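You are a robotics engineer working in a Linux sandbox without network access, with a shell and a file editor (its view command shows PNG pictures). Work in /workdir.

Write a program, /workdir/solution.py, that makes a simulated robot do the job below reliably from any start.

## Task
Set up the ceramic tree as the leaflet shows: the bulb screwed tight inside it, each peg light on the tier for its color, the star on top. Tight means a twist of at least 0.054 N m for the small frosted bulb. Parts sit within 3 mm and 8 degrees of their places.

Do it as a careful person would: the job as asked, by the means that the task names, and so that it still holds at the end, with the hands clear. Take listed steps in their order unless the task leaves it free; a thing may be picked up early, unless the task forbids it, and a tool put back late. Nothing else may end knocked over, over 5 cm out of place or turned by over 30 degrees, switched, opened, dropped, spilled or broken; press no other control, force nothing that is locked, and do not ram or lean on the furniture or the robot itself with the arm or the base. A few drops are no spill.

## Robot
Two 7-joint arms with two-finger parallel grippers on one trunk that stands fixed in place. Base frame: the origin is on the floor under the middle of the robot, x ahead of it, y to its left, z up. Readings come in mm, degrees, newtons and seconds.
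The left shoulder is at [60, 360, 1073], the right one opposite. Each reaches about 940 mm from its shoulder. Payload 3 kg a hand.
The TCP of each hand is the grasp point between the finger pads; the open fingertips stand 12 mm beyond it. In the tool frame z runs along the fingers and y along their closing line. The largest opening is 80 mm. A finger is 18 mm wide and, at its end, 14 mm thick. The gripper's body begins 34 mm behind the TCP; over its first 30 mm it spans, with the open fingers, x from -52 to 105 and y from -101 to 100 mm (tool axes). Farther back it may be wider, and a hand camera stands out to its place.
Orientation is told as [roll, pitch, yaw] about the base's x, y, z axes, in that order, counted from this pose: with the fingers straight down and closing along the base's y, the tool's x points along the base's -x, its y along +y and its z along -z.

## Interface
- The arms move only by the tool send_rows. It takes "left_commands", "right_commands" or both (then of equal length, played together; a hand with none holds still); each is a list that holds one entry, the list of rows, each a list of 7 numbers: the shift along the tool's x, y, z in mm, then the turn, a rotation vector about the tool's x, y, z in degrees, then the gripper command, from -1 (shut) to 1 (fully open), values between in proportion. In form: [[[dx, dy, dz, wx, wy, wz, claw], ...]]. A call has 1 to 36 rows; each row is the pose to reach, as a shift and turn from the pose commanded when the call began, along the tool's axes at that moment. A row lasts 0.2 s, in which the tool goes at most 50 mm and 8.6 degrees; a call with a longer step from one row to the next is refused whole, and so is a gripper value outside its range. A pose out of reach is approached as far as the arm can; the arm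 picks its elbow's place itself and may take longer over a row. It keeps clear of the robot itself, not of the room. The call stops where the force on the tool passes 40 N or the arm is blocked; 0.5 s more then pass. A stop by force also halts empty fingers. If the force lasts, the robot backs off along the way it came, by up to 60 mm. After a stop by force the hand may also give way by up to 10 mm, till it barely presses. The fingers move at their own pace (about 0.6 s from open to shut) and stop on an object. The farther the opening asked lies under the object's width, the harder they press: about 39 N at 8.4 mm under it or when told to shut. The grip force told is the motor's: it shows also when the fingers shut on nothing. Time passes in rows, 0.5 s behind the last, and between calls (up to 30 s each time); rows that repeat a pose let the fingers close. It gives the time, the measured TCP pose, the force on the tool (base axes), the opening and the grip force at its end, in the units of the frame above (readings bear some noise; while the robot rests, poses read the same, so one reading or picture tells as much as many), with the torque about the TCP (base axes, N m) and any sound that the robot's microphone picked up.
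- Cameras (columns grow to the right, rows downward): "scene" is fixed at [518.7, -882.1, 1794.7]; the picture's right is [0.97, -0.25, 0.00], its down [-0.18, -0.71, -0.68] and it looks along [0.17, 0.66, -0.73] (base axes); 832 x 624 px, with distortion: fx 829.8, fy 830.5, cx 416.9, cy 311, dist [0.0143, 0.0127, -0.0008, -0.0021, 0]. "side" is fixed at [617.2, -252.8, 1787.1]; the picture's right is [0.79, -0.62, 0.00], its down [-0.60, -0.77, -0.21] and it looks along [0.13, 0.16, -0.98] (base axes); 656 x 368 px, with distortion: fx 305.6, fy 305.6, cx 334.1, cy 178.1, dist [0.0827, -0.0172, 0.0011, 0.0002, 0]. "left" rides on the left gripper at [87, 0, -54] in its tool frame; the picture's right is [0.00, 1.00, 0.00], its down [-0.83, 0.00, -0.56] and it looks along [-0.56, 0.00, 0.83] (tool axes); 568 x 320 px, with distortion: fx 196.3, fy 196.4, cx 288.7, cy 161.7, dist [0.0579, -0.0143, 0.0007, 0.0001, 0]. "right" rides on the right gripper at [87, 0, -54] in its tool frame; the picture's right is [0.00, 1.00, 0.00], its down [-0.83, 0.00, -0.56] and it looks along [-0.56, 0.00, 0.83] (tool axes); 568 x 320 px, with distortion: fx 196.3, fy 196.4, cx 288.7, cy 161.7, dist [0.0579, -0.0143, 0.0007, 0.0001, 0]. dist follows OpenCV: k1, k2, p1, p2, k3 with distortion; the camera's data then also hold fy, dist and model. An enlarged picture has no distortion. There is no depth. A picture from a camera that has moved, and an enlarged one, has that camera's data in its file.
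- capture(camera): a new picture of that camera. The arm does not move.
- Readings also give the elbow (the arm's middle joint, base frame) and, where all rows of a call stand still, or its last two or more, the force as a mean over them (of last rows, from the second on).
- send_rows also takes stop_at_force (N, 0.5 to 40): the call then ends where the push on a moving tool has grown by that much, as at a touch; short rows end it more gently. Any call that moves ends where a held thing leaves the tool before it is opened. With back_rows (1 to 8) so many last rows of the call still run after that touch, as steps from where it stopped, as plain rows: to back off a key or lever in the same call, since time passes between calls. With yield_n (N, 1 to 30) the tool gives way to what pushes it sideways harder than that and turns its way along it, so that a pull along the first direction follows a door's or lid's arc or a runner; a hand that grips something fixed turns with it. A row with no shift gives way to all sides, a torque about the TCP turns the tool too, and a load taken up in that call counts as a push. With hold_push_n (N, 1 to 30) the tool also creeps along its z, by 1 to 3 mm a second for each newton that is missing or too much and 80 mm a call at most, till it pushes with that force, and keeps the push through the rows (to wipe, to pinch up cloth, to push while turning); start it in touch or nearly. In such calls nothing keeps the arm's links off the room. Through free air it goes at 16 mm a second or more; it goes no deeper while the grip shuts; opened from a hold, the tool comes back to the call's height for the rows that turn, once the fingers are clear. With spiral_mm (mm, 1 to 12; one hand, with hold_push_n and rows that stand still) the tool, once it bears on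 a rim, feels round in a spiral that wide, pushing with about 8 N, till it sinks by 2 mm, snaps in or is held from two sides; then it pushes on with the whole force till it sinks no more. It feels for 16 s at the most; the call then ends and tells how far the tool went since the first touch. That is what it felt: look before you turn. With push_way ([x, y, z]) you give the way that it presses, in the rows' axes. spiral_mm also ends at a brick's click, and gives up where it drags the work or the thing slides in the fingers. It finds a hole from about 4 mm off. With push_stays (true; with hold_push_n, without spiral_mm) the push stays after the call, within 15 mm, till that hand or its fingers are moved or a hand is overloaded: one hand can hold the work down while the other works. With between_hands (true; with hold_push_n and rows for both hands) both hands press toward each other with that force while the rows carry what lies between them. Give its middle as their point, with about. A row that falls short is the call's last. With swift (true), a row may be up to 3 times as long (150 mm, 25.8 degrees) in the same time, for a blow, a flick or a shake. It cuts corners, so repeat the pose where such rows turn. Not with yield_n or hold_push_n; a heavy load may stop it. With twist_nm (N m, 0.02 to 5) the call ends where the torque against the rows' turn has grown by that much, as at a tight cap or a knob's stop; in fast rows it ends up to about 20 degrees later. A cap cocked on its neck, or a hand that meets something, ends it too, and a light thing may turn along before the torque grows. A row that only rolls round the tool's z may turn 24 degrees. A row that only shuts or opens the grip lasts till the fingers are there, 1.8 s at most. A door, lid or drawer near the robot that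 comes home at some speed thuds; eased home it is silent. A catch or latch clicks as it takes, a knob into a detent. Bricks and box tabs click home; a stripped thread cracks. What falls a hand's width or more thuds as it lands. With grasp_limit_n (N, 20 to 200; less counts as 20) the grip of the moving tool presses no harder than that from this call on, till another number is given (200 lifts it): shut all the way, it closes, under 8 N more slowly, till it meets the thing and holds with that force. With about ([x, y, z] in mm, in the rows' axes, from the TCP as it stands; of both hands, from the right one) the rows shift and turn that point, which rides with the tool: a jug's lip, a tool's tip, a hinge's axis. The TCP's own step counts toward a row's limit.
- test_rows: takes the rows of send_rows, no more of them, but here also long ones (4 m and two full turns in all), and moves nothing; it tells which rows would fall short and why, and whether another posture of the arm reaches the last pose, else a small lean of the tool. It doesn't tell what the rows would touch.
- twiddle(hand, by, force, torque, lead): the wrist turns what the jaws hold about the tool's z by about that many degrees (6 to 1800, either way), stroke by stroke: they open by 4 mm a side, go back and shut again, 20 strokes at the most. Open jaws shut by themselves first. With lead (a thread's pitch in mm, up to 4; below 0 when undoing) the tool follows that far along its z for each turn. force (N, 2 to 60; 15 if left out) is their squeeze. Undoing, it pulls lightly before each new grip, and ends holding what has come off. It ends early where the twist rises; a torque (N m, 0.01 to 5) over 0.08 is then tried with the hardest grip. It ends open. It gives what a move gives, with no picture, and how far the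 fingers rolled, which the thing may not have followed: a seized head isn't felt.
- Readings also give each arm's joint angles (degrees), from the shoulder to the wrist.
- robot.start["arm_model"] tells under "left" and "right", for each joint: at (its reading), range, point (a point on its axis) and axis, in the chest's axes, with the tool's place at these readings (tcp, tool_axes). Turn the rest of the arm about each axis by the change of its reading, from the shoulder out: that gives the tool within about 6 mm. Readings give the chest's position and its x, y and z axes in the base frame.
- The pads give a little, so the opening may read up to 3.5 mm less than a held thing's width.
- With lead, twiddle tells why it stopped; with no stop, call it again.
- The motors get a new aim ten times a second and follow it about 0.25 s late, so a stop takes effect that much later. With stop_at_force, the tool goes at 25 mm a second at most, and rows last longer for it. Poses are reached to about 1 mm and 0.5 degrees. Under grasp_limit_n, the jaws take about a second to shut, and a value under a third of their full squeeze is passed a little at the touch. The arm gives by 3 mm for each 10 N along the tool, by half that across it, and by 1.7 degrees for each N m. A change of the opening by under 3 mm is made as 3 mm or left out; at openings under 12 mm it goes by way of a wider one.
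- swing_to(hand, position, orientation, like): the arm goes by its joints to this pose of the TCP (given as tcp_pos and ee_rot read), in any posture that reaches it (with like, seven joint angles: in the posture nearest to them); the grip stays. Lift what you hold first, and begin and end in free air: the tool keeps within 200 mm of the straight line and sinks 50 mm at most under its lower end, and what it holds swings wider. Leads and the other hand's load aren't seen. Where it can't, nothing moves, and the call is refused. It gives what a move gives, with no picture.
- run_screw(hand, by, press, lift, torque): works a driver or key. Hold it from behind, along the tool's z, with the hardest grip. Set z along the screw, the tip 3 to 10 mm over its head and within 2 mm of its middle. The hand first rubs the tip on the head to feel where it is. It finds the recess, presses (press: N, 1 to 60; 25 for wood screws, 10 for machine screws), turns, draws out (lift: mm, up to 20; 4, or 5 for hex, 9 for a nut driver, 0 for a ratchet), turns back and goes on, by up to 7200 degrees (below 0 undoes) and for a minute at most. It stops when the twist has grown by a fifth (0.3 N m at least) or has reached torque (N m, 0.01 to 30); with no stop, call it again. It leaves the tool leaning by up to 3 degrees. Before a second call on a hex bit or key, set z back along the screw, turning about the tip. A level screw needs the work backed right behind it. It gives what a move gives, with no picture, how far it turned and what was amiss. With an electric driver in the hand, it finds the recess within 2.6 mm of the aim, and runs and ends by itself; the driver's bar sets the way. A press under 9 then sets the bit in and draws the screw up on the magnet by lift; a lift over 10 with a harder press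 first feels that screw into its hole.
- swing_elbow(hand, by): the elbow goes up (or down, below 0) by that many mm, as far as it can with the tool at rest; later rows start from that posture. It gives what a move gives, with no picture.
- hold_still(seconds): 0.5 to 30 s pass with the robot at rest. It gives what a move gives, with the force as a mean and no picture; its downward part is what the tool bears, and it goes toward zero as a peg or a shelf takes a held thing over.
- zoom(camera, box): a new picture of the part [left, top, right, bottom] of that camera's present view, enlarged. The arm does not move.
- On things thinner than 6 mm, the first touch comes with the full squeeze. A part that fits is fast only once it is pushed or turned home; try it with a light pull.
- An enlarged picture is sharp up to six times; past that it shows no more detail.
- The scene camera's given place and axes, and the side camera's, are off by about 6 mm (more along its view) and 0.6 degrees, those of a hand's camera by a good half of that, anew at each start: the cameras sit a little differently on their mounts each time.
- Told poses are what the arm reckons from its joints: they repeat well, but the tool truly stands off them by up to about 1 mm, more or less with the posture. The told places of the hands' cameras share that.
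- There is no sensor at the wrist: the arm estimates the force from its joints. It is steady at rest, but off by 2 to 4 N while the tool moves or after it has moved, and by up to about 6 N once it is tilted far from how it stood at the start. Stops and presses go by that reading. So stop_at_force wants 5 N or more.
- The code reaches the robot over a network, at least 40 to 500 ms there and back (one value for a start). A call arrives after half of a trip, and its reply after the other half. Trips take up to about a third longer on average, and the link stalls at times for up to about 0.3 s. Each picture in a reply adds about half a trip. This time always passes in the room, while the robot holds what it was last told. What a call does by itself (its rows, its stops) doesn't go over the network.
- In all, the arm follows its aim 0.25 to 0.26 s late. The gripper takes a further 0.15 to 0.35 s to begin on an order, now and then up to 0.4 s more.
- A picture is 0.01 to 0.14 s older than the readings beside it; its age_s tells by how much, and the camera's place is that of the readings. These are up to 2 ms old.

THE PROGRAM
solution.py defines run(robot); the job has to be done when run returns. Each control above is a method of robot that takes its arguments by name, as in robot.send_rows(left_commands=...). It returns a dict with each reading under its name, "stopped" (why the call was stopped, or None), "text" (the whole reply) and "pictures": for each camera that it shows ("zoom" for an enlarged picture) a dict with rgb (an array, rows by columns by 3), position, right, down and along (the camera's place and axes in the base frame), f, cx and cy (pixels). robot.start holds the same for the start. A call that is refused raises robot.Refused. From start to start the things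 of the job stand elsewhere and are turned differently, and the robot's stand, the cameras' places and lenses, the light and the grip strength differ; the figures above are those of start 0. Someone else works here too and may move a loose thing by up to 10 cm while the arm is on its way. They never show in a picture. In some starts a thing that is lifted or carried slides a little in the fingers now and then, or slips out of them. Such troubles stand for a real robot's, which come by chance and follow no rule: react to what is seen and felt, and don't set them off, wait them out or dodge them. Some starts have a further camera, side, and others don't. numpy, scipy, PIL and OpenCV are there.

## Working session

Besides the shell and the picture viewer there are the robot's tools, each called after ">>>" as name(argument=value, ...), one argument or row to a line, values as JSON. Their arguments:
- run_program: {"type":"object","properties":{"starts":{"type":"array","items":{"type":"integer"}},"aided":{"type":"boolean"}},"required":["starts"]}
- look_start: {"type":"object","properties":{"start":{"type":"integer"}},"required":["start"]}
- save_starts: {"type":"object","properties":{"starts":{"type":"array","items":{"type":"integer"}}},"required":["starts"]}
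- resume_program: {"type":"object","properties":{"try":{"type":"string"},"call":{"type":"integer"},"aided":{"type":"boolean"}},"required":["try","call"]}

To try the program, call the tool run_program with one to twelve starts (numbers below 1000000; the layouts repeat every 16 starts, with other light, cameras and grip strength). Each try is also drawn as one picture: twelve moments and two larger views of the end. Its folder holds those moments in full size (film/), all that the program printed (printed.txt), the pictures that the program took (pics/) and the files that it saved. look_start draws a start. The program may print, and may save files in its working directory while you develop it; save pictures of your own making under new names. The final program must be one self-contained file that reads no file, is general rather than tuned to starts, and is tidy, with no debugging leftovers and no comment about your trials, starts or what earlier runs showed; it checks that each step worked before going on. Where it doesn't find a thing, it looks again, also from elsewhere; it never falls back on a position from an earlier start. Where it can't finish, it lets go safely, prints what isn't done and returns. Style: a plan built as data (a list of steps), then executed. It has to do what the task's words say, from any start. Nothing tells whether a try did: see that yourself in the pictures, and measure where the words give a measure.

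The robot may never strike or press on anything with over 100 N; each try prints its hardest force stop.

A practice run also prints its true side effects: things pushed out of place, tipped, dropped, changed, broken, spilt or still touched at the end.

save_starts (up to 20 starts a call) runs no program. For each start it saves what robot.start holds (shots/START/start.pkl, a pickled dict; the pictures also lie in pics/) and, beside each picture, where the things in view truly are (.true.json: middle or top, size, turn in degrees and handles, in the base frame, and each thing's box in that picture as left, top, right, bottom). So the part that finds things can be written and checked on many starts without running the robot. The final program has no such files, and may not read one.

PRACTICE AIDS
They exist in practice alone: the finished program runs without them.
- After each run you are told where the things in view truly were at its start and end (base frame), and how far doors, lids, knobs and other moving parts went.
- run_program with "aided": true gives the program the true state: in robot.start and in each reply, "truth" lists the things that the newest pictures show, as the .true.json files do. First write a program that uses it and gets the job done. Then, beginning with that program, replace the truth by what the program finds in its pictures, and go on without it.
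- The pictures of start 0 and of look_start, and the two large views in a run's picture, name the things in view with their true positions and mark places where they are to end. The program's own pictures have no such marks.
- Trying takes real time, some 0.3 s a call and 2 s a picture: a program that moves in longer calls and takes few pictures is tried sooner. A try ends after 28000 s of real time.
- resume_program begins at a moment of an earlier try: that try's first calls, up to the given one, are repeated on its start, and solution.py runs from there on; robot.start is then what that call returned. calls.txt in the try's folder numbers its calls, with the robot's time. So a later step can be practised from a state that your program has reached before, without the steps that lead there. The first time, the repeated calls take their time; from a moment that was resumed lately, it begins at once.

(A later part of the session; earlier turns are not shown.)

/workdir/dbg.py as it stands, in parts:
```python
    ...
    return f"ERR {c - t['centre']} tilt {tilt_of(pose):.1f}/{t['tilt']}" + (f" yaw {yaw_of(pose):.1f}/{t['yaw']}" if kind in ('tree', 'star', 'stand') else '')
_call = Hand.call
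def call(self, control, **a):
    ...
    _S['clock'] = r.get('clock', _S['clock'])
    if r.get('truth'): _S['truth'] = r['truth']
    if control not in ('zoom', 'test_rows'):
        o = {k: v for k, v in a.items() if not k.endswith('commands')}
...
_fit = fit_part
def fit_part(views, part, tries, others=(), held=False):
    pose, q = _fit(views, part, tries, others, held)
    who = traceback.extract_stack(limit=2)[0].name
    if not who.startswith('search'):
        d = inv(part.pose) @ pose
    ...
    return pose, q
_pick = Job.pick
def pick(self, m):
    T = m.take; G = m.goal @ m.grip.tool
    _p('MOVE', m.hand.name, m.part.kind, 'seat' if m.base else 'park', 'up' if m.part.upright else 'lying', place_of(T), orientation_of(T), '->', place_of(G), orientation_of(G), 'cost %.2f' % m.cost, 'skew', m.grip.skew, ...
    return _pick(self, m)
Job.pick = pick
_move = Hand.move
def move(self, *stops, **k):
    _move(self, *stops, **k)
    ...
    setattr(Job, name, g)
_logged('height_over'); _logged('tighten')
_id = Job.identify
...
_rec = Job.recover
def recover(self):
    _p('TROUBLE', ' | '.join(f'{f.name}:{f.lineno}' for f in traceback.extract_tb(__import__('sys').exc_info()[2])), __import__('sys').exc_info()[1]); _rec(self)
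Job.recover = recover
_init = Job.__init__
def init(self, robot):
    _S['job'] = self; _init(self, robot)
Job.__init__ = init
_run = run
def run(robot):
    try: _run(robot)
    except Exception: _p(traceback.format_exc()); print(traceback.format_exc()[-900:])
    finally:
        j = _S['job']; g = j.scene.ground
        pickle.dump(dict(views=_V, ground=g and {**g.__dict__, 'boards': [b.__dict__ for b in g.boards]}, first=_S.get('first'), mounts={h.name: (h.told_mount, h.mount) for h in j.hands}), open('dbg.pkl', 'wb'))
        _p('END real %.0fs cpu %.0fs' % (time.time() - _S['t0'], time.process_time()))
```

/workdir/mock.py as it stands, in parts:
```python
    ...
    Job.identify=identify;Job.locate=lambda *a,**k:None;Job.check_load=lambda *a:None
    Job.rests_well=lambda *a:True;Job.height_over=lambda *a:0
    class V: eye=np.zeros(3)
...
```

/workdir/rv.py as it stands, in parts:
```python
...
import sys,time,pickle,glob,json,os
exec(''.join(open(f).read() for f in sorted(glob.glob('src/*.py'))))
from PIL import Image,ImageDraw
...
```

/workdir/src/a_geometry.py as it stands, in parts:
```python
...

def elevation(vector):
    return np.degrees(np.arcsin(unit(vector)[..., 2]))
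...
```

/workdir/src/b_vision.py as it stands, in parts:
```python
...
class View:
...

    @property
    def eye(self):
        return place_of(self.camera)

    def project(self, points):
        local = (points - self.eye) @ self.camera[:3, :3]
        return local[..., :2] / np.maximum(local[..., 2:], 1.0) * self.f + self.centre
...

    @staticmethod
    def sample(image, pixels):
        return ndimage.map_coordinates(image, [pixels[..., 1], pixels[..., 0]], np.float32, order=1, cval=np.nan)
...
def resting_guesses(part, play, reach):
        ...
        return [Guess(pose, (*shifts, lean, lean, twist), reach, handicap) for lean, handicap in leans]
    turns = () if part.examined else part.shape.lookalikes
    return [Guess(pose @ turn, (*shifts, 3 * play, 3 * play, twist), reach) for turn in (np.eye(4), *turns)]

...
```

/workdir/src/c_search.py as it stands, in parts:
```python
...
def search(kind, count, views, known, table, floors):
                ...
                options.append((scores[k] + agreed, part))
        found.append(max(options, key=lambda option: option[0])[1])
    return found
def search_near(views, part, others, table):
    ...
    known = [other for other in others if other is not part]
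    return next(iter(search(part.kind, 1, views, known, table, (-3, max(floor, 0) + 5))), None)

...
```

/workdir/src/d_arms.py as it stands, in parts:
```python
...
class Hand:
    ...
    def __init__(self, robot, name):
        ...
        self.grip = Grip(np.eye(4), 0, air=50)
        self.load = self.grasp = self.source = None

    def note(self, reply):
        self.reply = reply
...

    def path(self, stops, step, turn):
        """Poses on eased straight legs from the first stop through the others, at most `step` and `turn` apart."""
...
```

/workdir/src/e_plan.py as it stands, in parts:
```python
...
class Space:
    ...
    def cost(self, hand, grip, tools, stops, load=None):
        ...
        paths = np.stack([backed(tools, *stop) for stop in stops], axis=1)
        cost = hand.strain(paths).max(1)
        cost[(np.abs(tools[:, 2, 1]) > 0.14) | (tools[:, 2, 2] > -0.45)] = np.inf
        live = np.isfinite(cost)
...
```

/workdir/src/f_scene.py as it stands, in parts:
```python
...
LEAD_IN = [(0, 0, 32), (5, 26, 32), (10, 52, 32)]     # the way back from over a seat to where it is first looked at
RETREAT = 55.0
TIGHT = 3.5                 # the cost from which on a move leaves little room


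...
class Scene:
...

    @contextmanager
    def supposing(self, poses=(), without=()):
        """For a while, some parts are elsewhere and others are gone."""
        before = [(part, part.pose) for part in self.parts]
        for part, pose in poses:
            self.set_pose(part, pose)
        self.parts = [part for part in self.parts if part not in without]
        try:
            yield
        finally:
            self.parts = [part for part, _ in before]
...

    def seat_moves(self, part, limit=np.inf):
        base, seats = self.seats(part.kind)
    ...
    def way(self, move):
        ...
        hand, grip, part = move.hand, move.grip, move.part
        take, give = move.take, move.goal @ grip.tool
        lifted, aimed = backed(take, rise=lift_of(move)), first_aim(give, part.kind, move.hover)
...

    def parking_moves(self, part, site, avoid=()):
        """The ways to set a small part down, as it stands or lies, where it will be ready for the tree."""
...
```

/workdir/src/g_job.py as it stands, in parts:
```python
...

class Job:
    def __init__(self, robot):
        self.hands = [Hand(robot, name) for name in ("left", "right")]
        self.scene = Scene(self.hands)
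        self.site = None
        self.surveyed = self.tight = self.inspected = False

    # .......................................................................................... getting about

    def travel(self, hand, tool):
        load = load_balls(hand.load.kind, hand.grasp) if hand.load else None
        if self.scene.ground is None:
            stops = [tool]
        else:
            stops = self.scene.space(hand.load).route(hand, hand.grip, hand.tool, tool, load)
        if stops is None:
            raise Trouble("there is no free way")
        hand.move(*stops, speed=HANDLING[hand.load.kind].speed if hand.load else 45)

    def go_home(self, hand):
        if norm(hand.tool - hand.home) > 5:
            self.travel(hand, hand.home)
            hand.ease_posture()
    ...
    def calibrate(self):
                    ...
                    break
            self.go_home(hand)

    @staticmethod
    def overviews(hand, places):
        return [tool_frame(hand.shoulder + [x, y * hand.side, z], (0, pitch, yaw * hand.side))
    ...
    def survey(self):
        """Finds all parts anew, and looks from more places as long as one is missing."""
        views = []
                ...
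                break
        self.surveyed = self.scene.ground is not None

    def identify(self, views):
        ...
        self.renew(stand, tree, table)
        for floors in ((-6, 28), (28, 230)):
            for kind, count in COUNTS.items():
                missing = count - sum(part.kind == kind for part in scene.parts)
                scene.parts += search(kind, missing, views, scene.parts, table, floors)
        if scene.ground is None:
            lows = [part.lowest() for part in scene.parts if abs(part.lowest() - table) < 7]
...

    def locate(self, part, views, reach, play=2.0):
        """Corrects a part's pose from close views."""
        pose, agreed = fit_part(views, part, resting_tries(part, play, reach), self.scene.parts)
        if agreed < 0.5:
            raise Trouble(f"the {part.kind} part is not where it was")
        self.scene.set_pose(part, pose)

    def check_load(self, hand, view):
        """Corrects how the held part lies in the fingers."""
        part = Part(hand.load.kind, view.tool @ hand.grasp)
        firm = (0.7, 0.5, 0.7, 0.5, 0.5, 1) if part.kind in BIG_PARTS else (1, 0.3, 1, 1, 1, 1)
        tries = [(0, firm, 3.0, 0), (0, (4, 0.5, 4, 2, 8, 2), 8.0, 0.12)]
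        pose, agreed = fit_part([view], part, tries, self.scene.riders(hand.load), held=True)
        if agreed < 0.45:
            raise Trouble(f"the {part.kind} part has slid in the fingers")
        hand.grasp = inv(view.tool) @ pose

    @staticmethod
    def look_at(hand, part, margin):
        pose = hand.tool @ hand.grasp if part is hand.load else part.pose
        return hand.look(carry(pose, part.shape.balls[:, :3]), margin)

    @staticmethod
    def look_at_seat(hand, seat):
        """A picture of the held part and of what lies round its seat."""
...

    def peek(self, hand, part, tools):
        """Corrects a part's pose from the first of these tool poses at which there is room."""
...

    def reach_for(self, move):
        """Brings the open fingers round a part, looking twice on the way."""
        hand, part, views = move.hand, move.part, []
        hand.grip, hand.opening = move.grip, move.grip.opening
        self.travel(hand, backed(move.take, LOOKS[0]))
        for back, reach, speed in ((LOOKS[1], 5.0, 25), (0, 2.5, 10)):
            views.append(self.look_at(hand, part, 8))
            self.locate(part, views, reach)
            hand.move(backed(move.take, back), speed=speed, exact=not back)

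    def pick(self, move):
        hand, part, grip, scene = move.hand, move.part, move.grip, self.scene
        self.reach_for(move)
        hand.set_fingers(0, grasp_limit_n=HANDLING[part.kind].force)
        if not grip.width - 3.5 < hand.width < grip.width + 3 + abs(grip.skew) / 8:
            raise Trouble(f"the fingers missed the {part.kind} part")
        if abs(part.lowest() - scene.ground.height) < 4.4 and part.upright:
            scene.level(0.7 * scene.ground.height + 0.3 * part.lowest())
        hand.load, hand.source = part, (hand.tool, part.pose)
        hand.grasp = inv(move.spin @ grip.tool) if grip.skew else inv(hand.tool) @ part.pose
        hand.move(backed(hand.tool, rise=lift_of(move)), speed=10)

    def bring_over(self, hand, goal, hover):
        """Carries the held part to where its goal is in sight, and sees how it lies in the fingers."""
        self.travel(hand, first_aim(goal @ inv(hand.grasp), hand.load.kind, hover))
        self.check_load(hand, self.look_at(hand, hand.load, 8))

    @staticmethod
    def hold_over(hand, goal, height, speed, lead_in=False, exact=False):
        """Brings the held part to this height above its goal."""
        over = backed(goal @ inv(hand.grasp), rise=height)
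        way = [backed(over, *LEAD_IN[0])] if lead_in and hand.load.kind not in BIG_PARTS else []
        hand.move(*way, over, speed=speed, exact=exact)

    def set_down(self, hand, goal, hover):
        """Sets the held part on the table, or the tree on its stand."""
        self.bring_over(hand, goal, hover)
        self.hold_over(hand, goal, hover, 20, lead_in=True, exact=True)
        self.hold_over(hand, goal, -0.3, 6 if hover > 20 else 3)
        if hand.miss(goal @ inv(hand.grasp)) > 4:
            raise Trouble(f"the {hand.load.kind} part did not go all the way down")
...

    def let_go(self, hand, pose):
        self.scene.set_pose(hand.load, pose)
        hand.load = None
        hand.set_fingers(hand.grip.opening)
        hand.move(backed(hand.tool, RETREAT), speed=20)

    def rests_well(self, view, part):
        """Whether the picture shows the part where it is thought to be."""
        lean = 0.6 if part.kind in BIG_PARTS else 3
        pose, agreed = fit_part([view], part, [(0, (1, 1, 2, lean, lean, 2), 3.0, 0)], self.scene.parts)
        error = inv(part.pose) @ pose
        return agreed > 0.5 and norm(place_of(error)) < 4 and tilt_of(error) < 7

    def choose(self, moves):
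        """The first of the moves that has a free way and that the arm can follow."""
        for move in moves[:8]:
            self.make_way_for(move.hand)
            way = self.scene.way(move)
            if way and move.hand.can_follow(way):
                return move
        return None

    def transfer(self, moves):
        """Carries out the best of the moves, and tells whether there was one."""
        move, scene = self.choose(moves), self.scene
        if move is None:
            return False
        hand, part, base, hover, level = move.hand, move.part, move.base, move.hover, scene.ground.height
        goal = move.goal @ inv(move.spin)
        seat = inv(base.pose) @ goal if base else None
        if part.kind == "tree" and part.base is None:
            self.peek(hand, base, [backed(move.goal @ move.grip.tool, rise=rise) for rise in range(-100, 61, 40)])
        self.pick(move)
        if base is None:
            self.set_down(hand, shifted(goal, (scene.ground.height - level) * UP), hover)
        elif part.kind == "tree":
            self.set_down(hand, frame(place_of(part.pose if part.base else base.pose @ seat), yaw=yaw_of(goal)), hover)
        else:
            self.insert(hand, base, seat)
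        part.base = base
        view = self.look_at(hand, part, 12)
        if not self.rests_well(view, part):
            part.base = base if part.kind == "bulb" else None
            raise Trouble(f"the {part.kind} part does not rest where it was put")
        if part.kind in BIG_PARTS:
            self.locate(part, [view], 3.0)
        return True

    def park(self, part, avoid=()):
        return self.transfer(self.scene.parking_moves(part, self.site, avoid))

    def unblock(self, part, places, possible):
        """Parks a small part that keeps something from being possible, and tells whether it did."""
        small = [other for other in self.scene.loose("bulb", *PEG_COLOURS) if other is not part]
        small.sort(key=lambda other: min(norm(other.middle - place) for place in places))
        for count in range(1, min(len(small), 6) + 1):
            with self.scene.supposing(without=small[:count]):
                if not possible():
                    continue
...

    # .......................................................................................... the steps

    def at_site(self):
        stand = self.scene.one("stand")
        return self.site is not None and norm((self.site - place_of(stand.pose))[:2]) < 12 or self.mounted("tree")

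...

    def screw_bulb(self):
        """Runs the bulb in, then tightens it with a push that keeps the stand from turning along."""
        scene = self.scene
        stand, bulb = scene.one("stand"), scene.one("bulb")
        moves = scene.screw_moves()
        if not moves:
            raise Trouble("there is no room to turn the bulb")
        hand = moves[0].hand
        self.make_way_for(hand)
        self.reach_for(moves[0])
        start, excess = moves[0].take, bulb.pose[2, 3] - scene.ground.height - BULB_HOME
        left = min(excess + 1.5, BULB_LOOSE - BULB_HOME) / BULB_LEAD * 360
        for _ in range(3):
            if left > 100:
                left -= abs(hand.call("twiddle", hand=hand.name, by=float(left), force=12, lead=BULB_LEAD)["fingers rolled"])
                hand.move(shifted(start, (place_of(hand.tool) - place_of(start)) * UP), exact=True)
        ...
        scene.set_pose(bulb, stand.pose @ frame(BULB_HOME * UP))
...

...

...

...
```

```bash
cd /workdir; python - <<'E'
from ed import *
sub('b','''    turns = () if part.examined else part.shape.lookalikes
    return [Guess(pose @ turn, (*shifts, 3 * play, 3 * play, twist), reach) for turn in (np.eye(4), *turns)]''','''    others = [pose @ turn for turn in part.shape.lookalikes if not part.examined and tilt_of(pose @ turn) < 125]
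    return [Guess(option, (*shifts, 3 * play, 3 * play, twist), reach) for option in (pose, *others)]''')
E
cat > t37.py <<'E'
from rv import *
import re,rv
src=''.join(open(f).read() for f in sorted(glob.glob('src/*.py'))).replace("found.append(max(options, key=lambda option: option[0])[1])","found.append(max(options, key=lambda option: option[0])[1]);found[-1].m=(max(o[0] for o in options),scores.max())")
exec(src)
for r,e in (('017_start6',394),('017_start6',320),('017_start3',192),('017_start12',363),('017_start12',265),('017_start7',536)):
  R=Run(r);N=sorted(R.e);L=open(R.dir+'/dbg.txt').read()
  e=min([int(x) for x in re.findall(r'\[ *(\d+) +[\d.]+\] IDENTIFY',L)],key=lambda x:abs(x-e))
  k=N.index(e);V=[R.view(n) for n in N[k-5:k+1]];P=R.parts(e);table=R.d['ground']['height']
  T={(t['name'],tuple(t['centre'])):t for v in V for t in v.e['truth']}.values()
  for FL in (((-6,28),(28,230)),((-6,230),)):
    K=[p for p in P if p.kind in BIG_PARTS or p.kind=='bulb'];t0=time.time();n0=len(K)
    for fl in FL:
        for kd,c in COUNTS.items(): K+=search(kd,c-sum(p.kind==kd for p in K),V,K,table,fl)
    o=[]
    for p in K[n0:]:
        c=carry(p.pose,HH.get(p.kind,19.5)*UP);t=min([t for t in T if kind(t['name'])==p.kind],key=lambda t:norm(c-t['centre']))
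        o.append(f"{p.kind[0]}{p.m[0]:.2f}/{p.m[1]:.2f}"+('!%.0f'%norm(c-t['centre']) if norm(c-t['centre'])>6 else '')+('^' if t['centre'][2]>800 else ''))
    print(r[-7:],e,len(K),'%.0fs'%(time.time()-t0),*o)
E
python t37.py
```

```text
_start6 394 16 2s s1.88/0.95 r1.83/0.90 r1.88/0.90 r1.77/0.87 r1.73/0.86 r0.67/0.67!50^ y1.91/0.94 y1.90/0.92 y1.66/0.86 y1.50/0.80 b1.89/0.93 b1.74/0.83 b1.53/0.83
_start6 394 16 2s s1.89/0.95 r1.41/0.93!22^ r1.83/0.90 r1.88/0.90 r1.77/0.87 r1.73/0.86 y1.91/0.94 y1.90/0.92 y1.66/0.86 y1.50/0.80 b1.86/0.92 b1.74/0.83 b1.53/0.83
_start6 299 16 2s s1.92/0.95 r1.87/0.91 r1.81/0.90 r1.86/0.89 r1.72/0.86 r1.60/0.85 y1.92/0.94 y1.89/0.92 y1.66/0.86 y1.58/0.85 b1.90/0.93 b1.72/0.87 b1.59/0.87
_start6 299 16 2s s1.92/0.95 r1.87/0.91 r1.81/0.90 r1.86/0.89 r1.72/0.86 r1.60/0.85 y1.93/0.94 y1.89/0.92 y1.66/0.86 y1.58/0.85 b1.90/0.93 b1.72/0.87 b1.59/0.87
_start3 192 16 2s s1.95/0.95 r1.92/0.95 r1.92/0.94 r1.72/0.90 r1.63/0.84 r1.50/0.83 y1.62/0.88 y1.57/0.86 y1.52/0.83 y1.45/0.79 b1.50/0.84!6 b1.44/0.82 b1.39/0.70
_start3 192 16 2s s1.95/0.95 r1.92/0.95 r1.92/0.94 r1.72/0.90 r1.63/0.84 r1.50/0.83 y1.62/0.88 y1.57/0.86 y1.52/0.83 y1.45/0.79 b1.50/0.84!6 b1.44/0.82 b1.39/0.70
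start12 363 16 2s s1.85/0.95 r1.92/0.94 r1.75/0.93 r1.81/0.89 y1.92/0.94 y1.89/0.94 y1.85/0.93 y1.78/0.87 b1.88/0.93 b1.81/0.93 b1.69/0.77 r1.87/0.93^ r1.84/0.84^
start12 363 16 2s s1.85/0.95 r1.88/0.94^ r1.92/0.94 r1.75/0.93 r1.81/0.89 r1.84/0.84^ y1.92/0.94 y1.89/0.94 y1.85/0.93 y1.78/0.87 b1.88/0.93 b1.81/0.93 b1.69/0.77
start12 265 16 2s s1.86/0.94 r1.90/0.94 r1.91/0.93 r1.81/0.93 r1.85/0.92 r1.82/0.90 y1.87/0.93 y1.90/0.93 y1.91/0.93 y1.88/0.90 b1.87/0.95 b1.89/0.95 b1.62/0.75
start12 265 16 2s s1.85/0.92 r1.90/0.94 r1.91/0.93 r1.81/0.93 r1.85/0.92 r1.84/0.90 y1.87/0.93 y1.91/0.93 y1.89/0.92 y1.88/0.90 b1.87/0.95 b1.86/0.92 b1.62/0.75
_start7 536 16 2s s1.92/0.95 r1.92/0.94 r1.91/0.93 r1.85/0.88 y1.90/0.93 y1.91/0.94 y1.85/0.91 y1.84/0.89 b1.81/0.92 b1.80/0.91 b1.78/0.81 r1.67/0.90^ r0.74/0.74!26^
_start7 536 16 2s s1.92/0.95 r1.92/0.94 r1.91/0.93 r1.85/0.90 r1.67/0.90^ r0.74/0.74!29^ y1.90/0.93 y1.91/0.94 y1.85/0.91 y1.84/0.89 b1.81/0.92 b1.80/0.91 b1.78/0.81
```

```bash
cd /workdir; python - <<'E'
from ed import *
sub('c','''        found.append(max(options, key=lambda option: option[0])[1])
''','''        merit, part = max(options, key=lambda option: option[0])
        if merit < 1:
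            break
        found.append(part)
''')
sub('c','(-3, max(floor, 0) + 5)','(-3, floor + 30)')
sub('a','''def elevation(vector):''','''def apart(poses, pose):
    """How far poses are from another one: in mm and in degrees."""
    cosine = (np.sum(poses[..., :3, :3] * pose[:3, :3], axis=(-1, -2)) - 1) / 2
    return norm(place_of(poses) - place_of(pose), axis=-1), np.degrees(np.arccos(np.clip(cosine, -1, 1)))


def elevation(vector):''')
# arms
sub('d','''        self.load = self.grasp = self.source = None
''','''        self.load = self.grasp = self.source = None
        self.way_out, self.mishaps = [], []
''')
sub('d','''    def path(self, stops, step, turn):''','''    def wariness(self, tools):
        """A cost for poses like those at which something went wrong before."""
        gaps = [apart(tools, mishap) for mishap in self.mishaps]
        return sum(1.2 * np.exp(-(shift / 25) ** 2 - (turn / 20) ** 2) for shift, turn in gaps)

    def path(self, stops, step, turn):''')
sub('e','cost = hand.strain(paths).max(1)\n','cost = hand.strain(paths).max(1) + hand.wariness(tools)\n')
# scene
sub('f','''    def seat_moves(self''','''    def vantages(self, part):
        """Up to two (hand, tool pose) from which a small part is in plain sight, from different sides."""
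        space, options = self.space(part), []
        for hand, (lean, flipped) in itertools.product(self.hands, VANTAGE_LEANS):
            tools = backed(frame(part.middle) @ SPINS[::2] @ hold(lean, 0, flipped=flipped), LOOKS[0])
            sight = balls_at(np.linspace(place_of(hand.mount), LOOKS[0] * UP, 14, endpoint=False), 2)
            ways = unit(part.middle - place_of(tools @ hand.mount))
            costs = space.cost(hand, hand.grip, tools, [(0, 0)], sight) + np.abs(elevation(ways) + 40) / 50
            options += [option for option in zip(costs, ways, itertools.repeat(hand), tools) if np.isfinite(option[0])]
        if not options:
            return []
        _, way, hand, tool = min(options, key=lambda option: option[0])
        second = min(options, key=lambda option: option[0] + 3 * abs(option[1] @ way - 0.4) + 0.6 * (option[2] is not hand))
        return [(hand, tool), second[2:]]

    def seat_moves(self''')
sub('f','RETREAT = 55.0\n','RETREAT = 55.0\nVANTAGE_LEANS = [(0, False), (20, False), (35, False), (25, True), (45, True)]\n')
# job
sub('g','''        hand.move(*stops, speed=HANDLING''','''        hand.way_out = []
        hand.move(*stops, speed=HANDLING''')
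sub('g','''        self.surveyed = self.scene.ground is not None
''','''        if self.scene.ground is None:
            raise Trouble("the stand and the tree are not in sight")
        if not any(part.kind == "bulb" for part in self.scene.parts):
            stand = self.scene.one("stand")
            self.scene.parts.append(Part("bulb", stand.pose @ frame(BULB_LOOSE * UP), stand))
        self.surveyed = True
''')
sub('g','''        """Finds all parts anew, and looks from more places as long as one is missing."""''','''        """Finds all parts anew, and looks from more places while one is missing; the socket may hide the bulb."""''')
sub('g','''        for floors in ((-6, 28), (28, 230)):
            for kind, count in COUNTS.items():
                missing = count - sum(part.kind == kind for part in scene.parts)
                scene.parts += search(kind, missing, views, scene.parts, table, floors)
''','''        for kind, count in COUNTS.items():
            missing = count - sum(part.kind == kind for part in scene.parts)
            scene.parts += search(kind, missing, views, scene.parts, table, (-6, 230 if scene.ground else 28))
''')
cut('g','    def locate(self','    @staticmethod\n    def look_at(','''    def locate(self, part, views, reach, play=2.0):
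        """Corrects a part's pose from close views, and searches round it if they don't show it there."""
        parts, table = self.scene.parts, self.scene.ground.height
        pose, agreed = fit_resting(views, part, parts, table, play, reach)
        if agreed < 0.65 and (part.base is None or part.kind in BIG_PARTS):
            found = search_near(views, part, parts, table)
            other, more = fit_resting(views, part, parts, table, 2.0, 3.0, found) if found else (pose, 0)
            if more > agreed + 0.15:
                pose, agreed = other, more
        if agreed < 0.5:
            raise Trouble(f"the {part.kind} part is not where it was")
        self.scene.set_pose(part, pose)

    def check_load(self, hand, view):
        """Corrects how the held part lies in the fingers."""
        part = Part(hand.load.kind, view.tool @ hand.grasp)
        firm = (0.7, 0.5, 0.7, 0.5, 0.5, 1) if part.kind in BIG_PARTS else (1, 0.3, 1, 1, 1, 1)
        guesses = [Guess(part.pose, firm, 3.0), Guess(part.pose, (4, 0.5, 4, 2, 8, 2), 8.0, 0.12)]
        pose, agreed = fit_part([view], part, guesses, self.scene.riders(hand.load), held=True)
        if agreed < 0.45:
            raise Trouble(f"the {part.kind} part has slid in the fingers")
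        hand.grasp = inv(view.tool) @ pose

''')
sub('g','''    def peek(self, hand, part, tools):''','''    def look_round(self, part):
        """Close views of a small part from two sides."""
        views = []
        for hand, tool in self.scene.vantages(part):
            self.make_way_for(hand)
            self.travel(hand, tool)
            views.append(self.look_at(hand, part, 20))
        return views

    def unexamined(self):
        return [part for part in self.scene.loose(*COUNTS) if not (part.upright or part.examined)]

    def examine(self):
        """Finds out just how one of the lying parts lies."""
        part = self.unexamined()[0]
        views = self.look_round(part)
        if views:
            self.locate(part, views, 5.0, 3.0)
        part.examined = True

    def peek(self, hand, part, tools):''')
cut('g','    def reach_for(self','    def let_go(','''    def reach_for(self, move):
        """Brings the open fingers round a part, looking twice on the way; gives up if the part is not as planned."""
        hand, part, planned, views = move.hand, move.part, move.take, []
        mark = part.base if part.kind == "bulb" and part.base else part
        hand.grip, hand.opening = move.grip, move.grip.opening
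        self.travel(hand, backed(planned, LOOKS[0]))
        for back, reach, speed in ((LOOKS[1], 5.0, 25), (0, 2.5, 10)):
            views.append(self.look_at(hand, mark, 8))
            self.locate(mark, views, reach)
            if max(apart(move.take, planned)) > 8:
                return False
            hand.move(backed(move.take, back), speed=speed, exact=not back)
        return True

    def pick(self, move):
        """Shuts the fingers on the part that they stand round, and lifts it."""
        hand, part, grip, scene = move.hand, move.part, move.grip, self.scene
        hand.set_fingers(0, grasp_limit_n=HANDLING[part.kind].force)
        if not grip.width - 3.5 < hand.width < grip.width + 3 + abs(grip.skew) / 8:
            raise Trouble(f"the fingers missed the {part.kind} part")
        if abs(part.lowest() - scene.ground.height) < 4.4 and part.upright:
            scene.level(0.7 * scene.ground.height + 0.3 * part.lowest())
        hand.load, hand.source = part, (hand.tool, part.pose)
        hand.grasp = inv(move.spin @ grip.tool) if grip.skew else inv(hand.tool) @ part.pose
        hand.move(backed(hand.tool, rise=lift_of(move)), speed=10)

    def bring_over(self, hand, goal, hover):
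        """Carries the held part to where its goal is in sight, and sees how it lies in the fingers."""
        self.travel(hand, first_aim(goal @ inv(hand.grasp), hand.load.kind, hover))
        self.check_load(hand, self.look_at(hand, hand.load, 8))

    def hold_over(self, hand, goal, height, speed, lead_in=False, exact=False):
        """Brings the held part to this height above its goal."""
        over = backed(goal @ inv(hand.grasp), rise=height)
        if self.scene.space(hand.load).arm_gaps(hand, hand.grip, over[None])[0] < -3:
            raise Trouble(f"there is no room to set the {hand.load.kind} part down as it is held")
        way = [backed(over, *stop) for stop in LEAD_IN[::2] if lead_in and hand.load.kind not in BIG_PARTS]
        hand.move(*way[:1], over, speed=speed, exact=exact)
        if lead_in:
            hand.way_out = [over, *way]

    def set_down(self, hand, goal, hover):
        """Sets the held part on the table, or the tree on its stand."""
        self.bring_over(hand, goal, hover)
        self.hold_over(hand, goal, hover, 20, lead_in=True, exact=True)
        self.hold_over(hand, goal, -0.3, 6 if hover > 20 else 3)
        if hand.miss(goal @ inv(hand.grasp)) > 4:
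            raise Trouble(f"the {hand.load.kind} part did not go all the way down")
        self.let_go(hand, goal)

    def insert(self, hand, base, seat):
        """Aims the held part at its hole by sight, feels its way in, and lets it go; `seat` is in the base's frame."""
        hover, probe, drop = HANDLING[hand.load.kind].heights
        self.bring_over(hand, base.pose @ seat, hover)
        views = [self.look_at_seat(hand, base.pose @ seat)]
        self.locate(base, views, 4.0, 1.5)
        self.hold_over(hand, base.pose @ seat, hover, 20, lead_in=True)
        ahead = unit((place_of(hand.tool) - views[0].eye) * [1, 1, 0])
        for nudge in (0, -1.8, 1.8, -3.5, 3.5):
            view = self.look_at_seat(hand, base.pose @ seat)
            self.check_load(hand, view)
            self.locate(base, [*views, view], 2.5, 1.0)
            goal = shifted(base.pose @ seat, nudge * ahead)
            self.hold_over(hand, goal, hover, 10)
            self.hold_over(hand, goal, probe, 3)
            if self.height_over(hand, base, seat) < probe + 2.7:
                self.hold_over(hand, goal, drop, 3)
                self.let_go(hand, base.pose @ seat)
                return
            self.hold_over(hand, goal, hover, 5)
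            views = []
        raise Trouble(f"the {hand.load.kind} part does not go into its hole")

    def height_over(self, hand, base, seat):
        """How far the held part is above its seat, though it may have slid and the base given way under it."""
        view = self.look_at_seat(hand, base.pose @ seat)
        held, base_pose = Part(hand.load.kind, view.tool @ hand.grasp), base.pose
        pose, _ = fit_part([view], held, [Guess(held.pose, (1, 0.3, 1, 1, 1, 1), 4.0)], held=True, sunk=True)
        if base.kind == "tree":
            base_pose, _ = fit_part([view], base, [Guess(base.pose, (1.5, 1.5, 1.5, 3, 3, 1), 4.0)], self.scene.parts)
        return (inv(base_pose @ seat) @ pose)[2, 3]

''')
cut('g','    def let_go(','    def choose(','''    def let_go(self, hand, pose):
        self.scene.set_pose(hand.load, pose)
        hand.load.examined, hand.load, hand.way_out = False, None, []
        hand.set_fingers(hand.grip.opening)
        hand.move(backed(hand.tool, RETREAT), speed=20)

    def sits_well(self, views, part):
        """Whether the pictures show a part in its seat."""
        lean = 0.6 if part.kind in BIG_PARTS else 3
        guess = Guess(part.pose, (1, 1, 2, lean, lean, 2), 3.0)
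        pose, agreed = fit_part(views, part, [guess], self.scene.parts, sunk=True)
        error = inv(part.pose) @ pose
        return agreed > 0.5 and norm(place_of(error)) < 4.5 and error[2, 3] < 2.7 and tilt_of(error) < 7

    def confirm(self, part):
        """Takes a closer look at a part that does not seem to be in its seat."""
        views = [] if part.kind in BIG_PARTS else self.look_round(part)
        if not (views and self.sits_well(views, part)):
            part.base = None
            raise Trouble(f"the {part.kind} part is not in its seat")

''')
cut('g','    def transfer(self','    def park(','''    def transfer(self, moves):
        """Carries out the best of the moves, and tells whether there was one."""
        move = self.choose(moves)
        if move is None:
            return False
        hand, part = move.hand, move.part
        if part.kind == "tree" and part.base is None:
            seat = inv(move.base.pose) @ move.goal
            self.peek(hand, move.base, [backed(move.give, rise=rise) for rise in range(-100, 61, 40)])
            move.goal = frame(place_of(move.base.pose @ seat), yaw=yaw_of(move.goal))
        level = self.scene.ground.height
        with hand.minding(move.take):
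            if not self.reach_for(move):
                return True
            self.pick(move)
        with hand.minding(move.give):
            self.place(move, self.scene.ground.height - level)
        return True

    def place(self, move, rise):
        """Sets the held part down and sees how it rests; the table is `rise` higher than the plan took it to be."""
        hand, part, base, goal = move.hand, move.part, move.base, move.goal @ inv(move.spin)
        if part.base and part.kind == "tree":
            self.set_down(hand, frame(place_of(part.pose), yaw=yaw_of(goal)), move.hover)
        elif base is None or part.kind == "tree":
            self.set_down(hand, shifted(goal, rise * UP), move.hover)
        else:
            self.insert(hand, base, inv(shifted(base.pose, -rise * UP)) @ goal)
        part.base = base
        view = self.look_at(hand, part, 12 if base else 20)
        if base and not self.sits_well([view], part):
            self.confirm(part)
        if base is None or part.kind == "tree":
            self.locate(part, [view], 3.0)

''')
cut('g','    def recover(self','    # ......................................................................'+'.'*20+' the steps','''    def recover(self):
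        """Puts down what is held, frees the hands and has the table surveyed again."""
        self.surveyed = self.inspected = False
        for hand in self.hands:
            if hand.load and hand.width > 3:
                self.put_back(hand)
            hand.load = None
            if norm(hand.tool - hand.home) > 5:
                with suppress(Trouble):
                    hand.set_fingers(max(hand.opening, hand.grip.opening))
                    if hand.tool[2, 3] < hand.home[2, 3] - 60:
                        hand.move(backed(hand.tool, 35), speed=15)

    def put_back(self, hand):
        """Sets the held part down where it came from, or else at a free spot near there."""
        with suppress(Trouble):
            hand.move(*hand.way_out or [hand.tool], speed=6)
        for tool in self.scene.resting_places(hand):
            with suppress(Trouble):
                above = backed(tool, rise=5 if hand.load.base else HANDLING[hand.load.kind].lift)
                if hand.miss(above) > 25:
                    self.travel(hand, above)
                hand.move(above, tool, speed=6)
                return

''')
sub('f','''    def parking_moves(self''','''    def resting_places(self, hand):
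        """Tool poses at which the held part rests where it came from or, if it is small, on the table near there."""
        tool, pose = hand.source
        before, now = Part(hand.load.kind, pose), Part(hand.load.kind, tool @ hand.grasp)
        tool = shifted(tool, np.r_[(place_of(pose) - place_of(now.pose))[:2], before.lowest() - now.lowest()])
        if now.kind in BIG_PARTS:
            return [tool]
        spots, _ = self.spots(20)
        space, foot = self.space(hand.load), np.r_[before.middle[:2], before.lowest()]
        spots = spots[(space.room(spots) > 40) & (self.ground.inside(spots) > 55)]
        tools = shifted(np.tile(tool, (len(spots), 1, 1)), spots - foot)
        costs = space.cost(hand, hand.grip, tools, [(0, 0), (0, 40), (35, 0)]) + norm(spots - foot, axis=1) / 200
        return [tool, *(tools[k] for k in np.argsort(costs)[:3] if np.isfinite(costs[k]))]

    def parking_moves(self''')
sub('f','''    @property
    def hover(self):''','''    @property
    def give(self):
        return self.goal @ self.grip.tool

    @property
    def hover(self):''')
sub('f','take, give = move.take, move.goal @ grip.tool','take, give = move.take, move.give')
sub('d','''    def wariness(self, tools):''','''    @contextmanager
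    def minding(self, tool):
        """Remembers this tool pose if there is trouble."""
        try:
            yield
        except Trouble:
            self.mishaps.append(tool)
            raise

    def wariness(self, tools):''')
cut('g','    def screw_bulb(self','    @staticmethod\n    def tighten','''    def screw_bulb(self):
        """Runs the bulb in, then tightens it with a push that keeps the stand from turning along."""
        stand, bulb = self.scene.one("stand"), self.scene.one("bulb")
        moves = self.scene.screw_moves()
        if not moves:
            raise Trouble("there is no room to turn the bulb")
        hand = moves[0].hand
        self.make_way_for(hand)
        with hand.minding(moves[0].take):
            if not self.reach_for(moves[0]):
                return
            start, excess = moves[0].take, bulb.pose[2, 3] - stand.pose[2, 3] - BULB_HOME
            left = min(excess + 1.5, BULB_LOOSE - BULB_HOME) / BULB_LEAD * 360
            for _ in range(3):
                if left > 100:
                    reply = hand.call("twiddle", hand=hand.name, by=float(left), force=12, lead=BULB_LEAD)
                    left -= abs(reply["fingers rolled"])
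                    hand.move(shifted(start, (place_of(hand.tool) - place_of(start)) * UP), exact=True)
            tight = any(self.tighten(hand, backed(start, -excess)) > 1.3 * BULB_TWIST for _ in range(6))
            self.scene.set_pose(bulb, stand.pose @ frame(BULB_HOME * UP))
            hand.move(backed(hand.tool, LOOKS[0]), speed=25)
            self.locate(stand, [self.look_at(hand, stand, 15)], 4.0)
            if self.bulb_excess() > 3 or not tight:
                raise Trouble("the bulb is not tight yet")
        self.tight = True

    def bulb_excess(self):
        """How far the bulb stands out of the socket, as seen from the side."""
        stand, bulb = self.scene.one("stand"), self.scene.one("bulb")
        guesses = [Guess(shifted(bulb.pose, rise * UP), (1.5, 1.5, 2, 0, 0, 0), 3.0) for rise in (0, 4, 8)]
        pose, agreed = fit_part(self.look_round(bulb), bulb, guesses, self.scene.parts, sunk=True)
        if agreed < 0.4:
            bulb.base = None
            raise Trouble("the bulb is not in the socket")
        bulb.pose = frame([*place_of(stand.pose)[:2], pose[2, 3]])
        return pose[2, 3] - self.scene.ground.height - BULB_HOME

''')
sub('g','''self.rests_well(view, part)})
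        amiss = set.intersection(*doubtful) if doubtful else ()
        for part in amiss:
            part.base = None
        if amiss:
            raise Trouble("not every part is seen in its seat")
''','''self.sits_well([view], part)})
        for part in set.intersection(*doubtful) if doubtful else ():
            self.confirm(part)
''')
cut('g','def run(robot):',None,'''def plan_for(job):
    """The steps in the leaflet's order.  Each act does one piece of its step, and the first step not done comes next."""
    def mounting(name, kind):
        return Step(name, lambda: job.mounted(kind), lambda: job.mount(kind))

    return [
        Step("calibrate the hand cameras", lambda: job.calibrated, job.calibrate),
        Step("find the parts", lambda: job.surveyed, job.survey),
        Step("look closely at the parts that lie", lambda: not job.unexamined(), job.examine),
        Step("set the stand within reach", job.at_site, job.bring_stand),
        mounting("set the bulb into the socket", "bulb"),
        Step("screw the bulb tight", lambda: job.tight, job.screw_bulb),
        Step("set the tree on the stand", lambda: job.mounted("tree"), job.mount_tree),
        *[mounting(f"set the {colour} pegs into their tier", colour) for colour in PEG_COLOURS],
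        mounting("set the star on top", "star"),
        Step("look the tree over", lambda: job.inspected, job.inspect),
        Step("take the hands away", job.hands_clear, job.clear_hands),
    ]


def run(robot):
    job = Job(robot)
    plan, progress, troubles = plan_for(job), 0, 0
    for _ in range(MOST_ACTS):
        step = next((step for step in plan if not step.done()), None)
        if step is None or troubles > MOST_TROUBLES:
            break
        try:
            step.act()
        except Trouble as trouble:
            print(f"Could not {step.name}: {trouble}.")
            troubles += 1
            job.recover()
        if job.progress() > progress:
            progress, troubles = job.progress(), 0
    with suppress(Trouble):
        job.clear_hands()
    left = [step.name for step in plan if not step.done()]
    print(f"Not done: {'; '.join(left)}." if left else "The tree is set up.")
''')
sub('g','''    def finish(self):
        for hand in self.hands:
            self.go_home(hand)
''','''    def hands_clear(self):
        return all(hand.at_home() for hand in self.hands)

    def clear_hands(self):
        for hand in self.hands:
            self.go_home(hand)

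    def progress(self):
        return self.tight + sum(part.base is not None for part in self.scene.parts)
''')
sub('g','''        if norm(hand.tool - hand.home) > 5:
            self.travel(hand, hand.home)''','''        if not hand.at_home():
            self.travel(hand, hand.home)''')
sub('g','''            if norm(hand.tool - hand.home) > 5:
                with suppress''','''            if not hand.at_home():
                with suppress''')
sub('d','''    def move(self, *stops''','''    def at_home(self):
        return max(apart(self.tool, self.home)) < 13

    def move(self, *stops''')
sub('g','self.surveyed = self.tight = self.inspected = False','self.calibrated = self.surveyed = self.tight = self.inspected = False')
sub('g','''                    break
            self.go_home(hand)
''','''                    break
            self.go_home(hand)
        self.calibrated = True
''')
sub('g','''        stand = self.scene.one("stand")
        return self.site is not None and norm((self.site - place_of(stand.pose))[:2]) < 12 or self.mounted("tree")''','''        if self.site is None or self.mounted("tree"):
            return self.mounted("tree")
        return norm((self.site - place_of(self.scene.one("stand").pose))[:2]) < 15''')
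sub('g','''

class Job:''','''MOST_ACTS = 250
MOST_TROUBLES = 10      # in a row, with no part gained


class Job:''')
s=open('dbg.py').read()
s=s.replace('''def fit_part(views, part, tries, others=(), held=False):
    pose, q = _fit(views, part, tries, others, held)
    who = traceback.extract_stack(limit=2)[0].name
    if not who.startswith('search'):''','''def fit_part(views, part, *a, **k):
    pose, q = _fit(views, part, *a, **k)
    who = [f.name for f in traceback.extract_stack(limit=4)[:-1] if f.name != 'fit_resting'][-1]
    if not who.startswith('search'):''')
s=s.replace('''_pick = Job.pick
def pick(self, m):''','''_pick = Job.reach_for
def pick(self, m):''').replace('''    return _pick(self, m)
Job.pick = pick''','''    r = _pick(self, m)
    if not r: _p('REPLAN')
    return r
Job.reach_for = pick''')
s=s.replace("_logged('height_over'); _logged('tighten')","_logged('height_over'); _logged('tighten'); _logged('bulb_excess')")
s=s.replace("    if r.get('truth'): _S['truth'] = r['truth']\n","""    if r.get('truth'): _S['truth'] = r['truth']; _watch(r['truth'])
""")
s=s.replace("_call = Hand.call","""_W = {}
def _watch(T):
    j = _S['job']
    for name in {t['name'] for t in T}:
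        new = [np.array(t['centre'], float) for t in T if t['name'] == name]; old = _W.setdefault(name, []); n = COUNTS.get(_kind(name), 1)
        for c in new:
            if not any(norm(c - o) < 2.5 for o in old):
                gone = [k for k, o in enumerate(old) if not any(norm(o - x) < 2.5 for x in new)]
                if len(old) < n or not gone: old.append(c); continue
                k = min(gone, key=lambda k: norm(old[k] - c)); d = min(norm(c - place_of(h.tool)) for h in j.hands)
                if not any(h.load and (h.load.kind == _kind(name) or h.load.kind in BIG_PARTS) for h in j.hands) and norm(c - old[k]) > 4: _p('  WORLD', name, old[k], '->', c, 'tcp dist %.0f' % d)
                old[k] = c
_call = Hand.call""")
open('dbg.py','w').write(s)
s=open('mock.py').read()
s=s.replace("Job.rests_well=lambda *a:True;","Job.sits_well=lambda *a:True;Job.bulb_excess=lambda s:(s.look_round(s.scene.one('bulb')),0)[1];")
open('mock.py','w').write(s)
E
grep -n "rests_well\|resting_tries" src/*.py; (timeout 550 python mock.py 2,4,0 > tmp/a.txt 2>&1 & timeout 550 python mock.py 5,10,1 > tmp/b.txt 2>&1; wait); cat tmp/a.txt tmp/b.txt
```

```text
The tree is set up.
2 OK site [750.1  90.  750.3] t6 calls 293 rows 2899 Lyell~3.6 Lstan~1.0 Lbulb~4.4 Lbulb>2.5 Ltree>0.0 Rred>1.7 Lred>0.6 Lred>2.2 Ltree>0.3 Rred>1.5 Lred>0.5 Ryell>1.6 Lyell>0.5 Ltree>0.5 Ryell>1.6 Ryell>4.4 Rblue>1.1 Lblue>0.9 Ltree>0.3 Rblue>2.3 Lstar>0.2
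The tree is set up.
4 OK site [669.9  20.  750.4] t5 calls 290 rows 2800 Rstan~0.8 Lbulb~3.5 Lbulb>2.3 Rred~4.5 Ltree>0.0 Rred>0.8 Rred>1.8 Rred>0.8 Rtree>0.7 Rred>0.5 Rred>0.6 Ryell>1.5 Ryell>1.9 Ryell>3.3 Rtree>0.1 Ryell>0.5 Lblue>1.2 Rblue>0.9 Ltree>0.2 Rblue>3.1 Lstar>0.0
The tree is set up.
0 OK site [669.9  50.  747.9] t11 calls 340 rows 3340 Rblue~0.1 Lstan~0.8 Lbulb~4.2 Lbulb~3.0 Lbulb>2.1 Rred~6.1 Ltree>0.0 Rred>1.2 Lred>0.6 Rred>0.6 Rred>0.8 Rtree>0.3 Rred>3.2 Ryell>0.6 Lyell>0.5 Ryell>1.2 Rtree>0.1 Ryell>1.0 Rblue>1.7 Ltree>0.4 Rblue>0.9 Rblue~5.2 Ltree>0.2 Rblue>3.5 Lstar>0.3
The tree is set up.
5 OK site [769.9 100.  751. ] t5 calls 296 rows 2748 Rred~3.4 Rred~2.1 Lstan~0.2 Lbulb~6.2 Lbulb>1.9 Ltree>0.3 Lred>0.4 Rred>2.0 Lred>0.5 Ltree>1.1 Rred>0.4 Rred>0.6 Ryell>0.6 Lyell>2.5 Lyell>2.5 Ltree>0.8 Ryell>0.5 Lblue>1.2 Ltree>1.1 Rblue>2.6 Lblue>2.2 Lstar>0.4
The tree is set up.
10 OK site [720.1  80.  749. ] t7 calls 353 rows 3170 Ryell~0.2 Lblue~0.3 Rred~1.8 Ryell~1.9 Ryell~1.8 Rblue~2.1 Lstan~0.2 Lbulb~3.0 Lbulb~2.9 Rbulb>2.4 Ltree>0.0 Rred>0.7 Rred>0.6 Lred>0.5 Lred>2.8 Ltree>0.1 Rred>0.4 Ryell>0.7 Lyell>0.5 Ltree>0.4 Ryell>0.5 Ryell>0.6 Rblue>1.1 Lblue>1.3 Ltree>0.1 Rblue>0.9 Lstar>0.2
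The tree is set up.
1 OK site [640.  20. 752.] t5 calls 304 rows 2832 Lred~0.1 Rblue~0.7 Ryell~1.6 Rblue~1.7 Rstan~0.2 Lbulb>3.0 Ltree>0.0 Rred>0.4 Lred>0.6 Rred>1.7 Rred>0.7 Rtree>0.2 Rred>0.5 Lyell>0.6 Ryell>1.3 Ryell>1.9 Ltree>0.1 Ryell>0.5 Rblue>1.1 Rblue>3.4 Rtree>0.2 Rblue>1.0 Lstar>0.1
```

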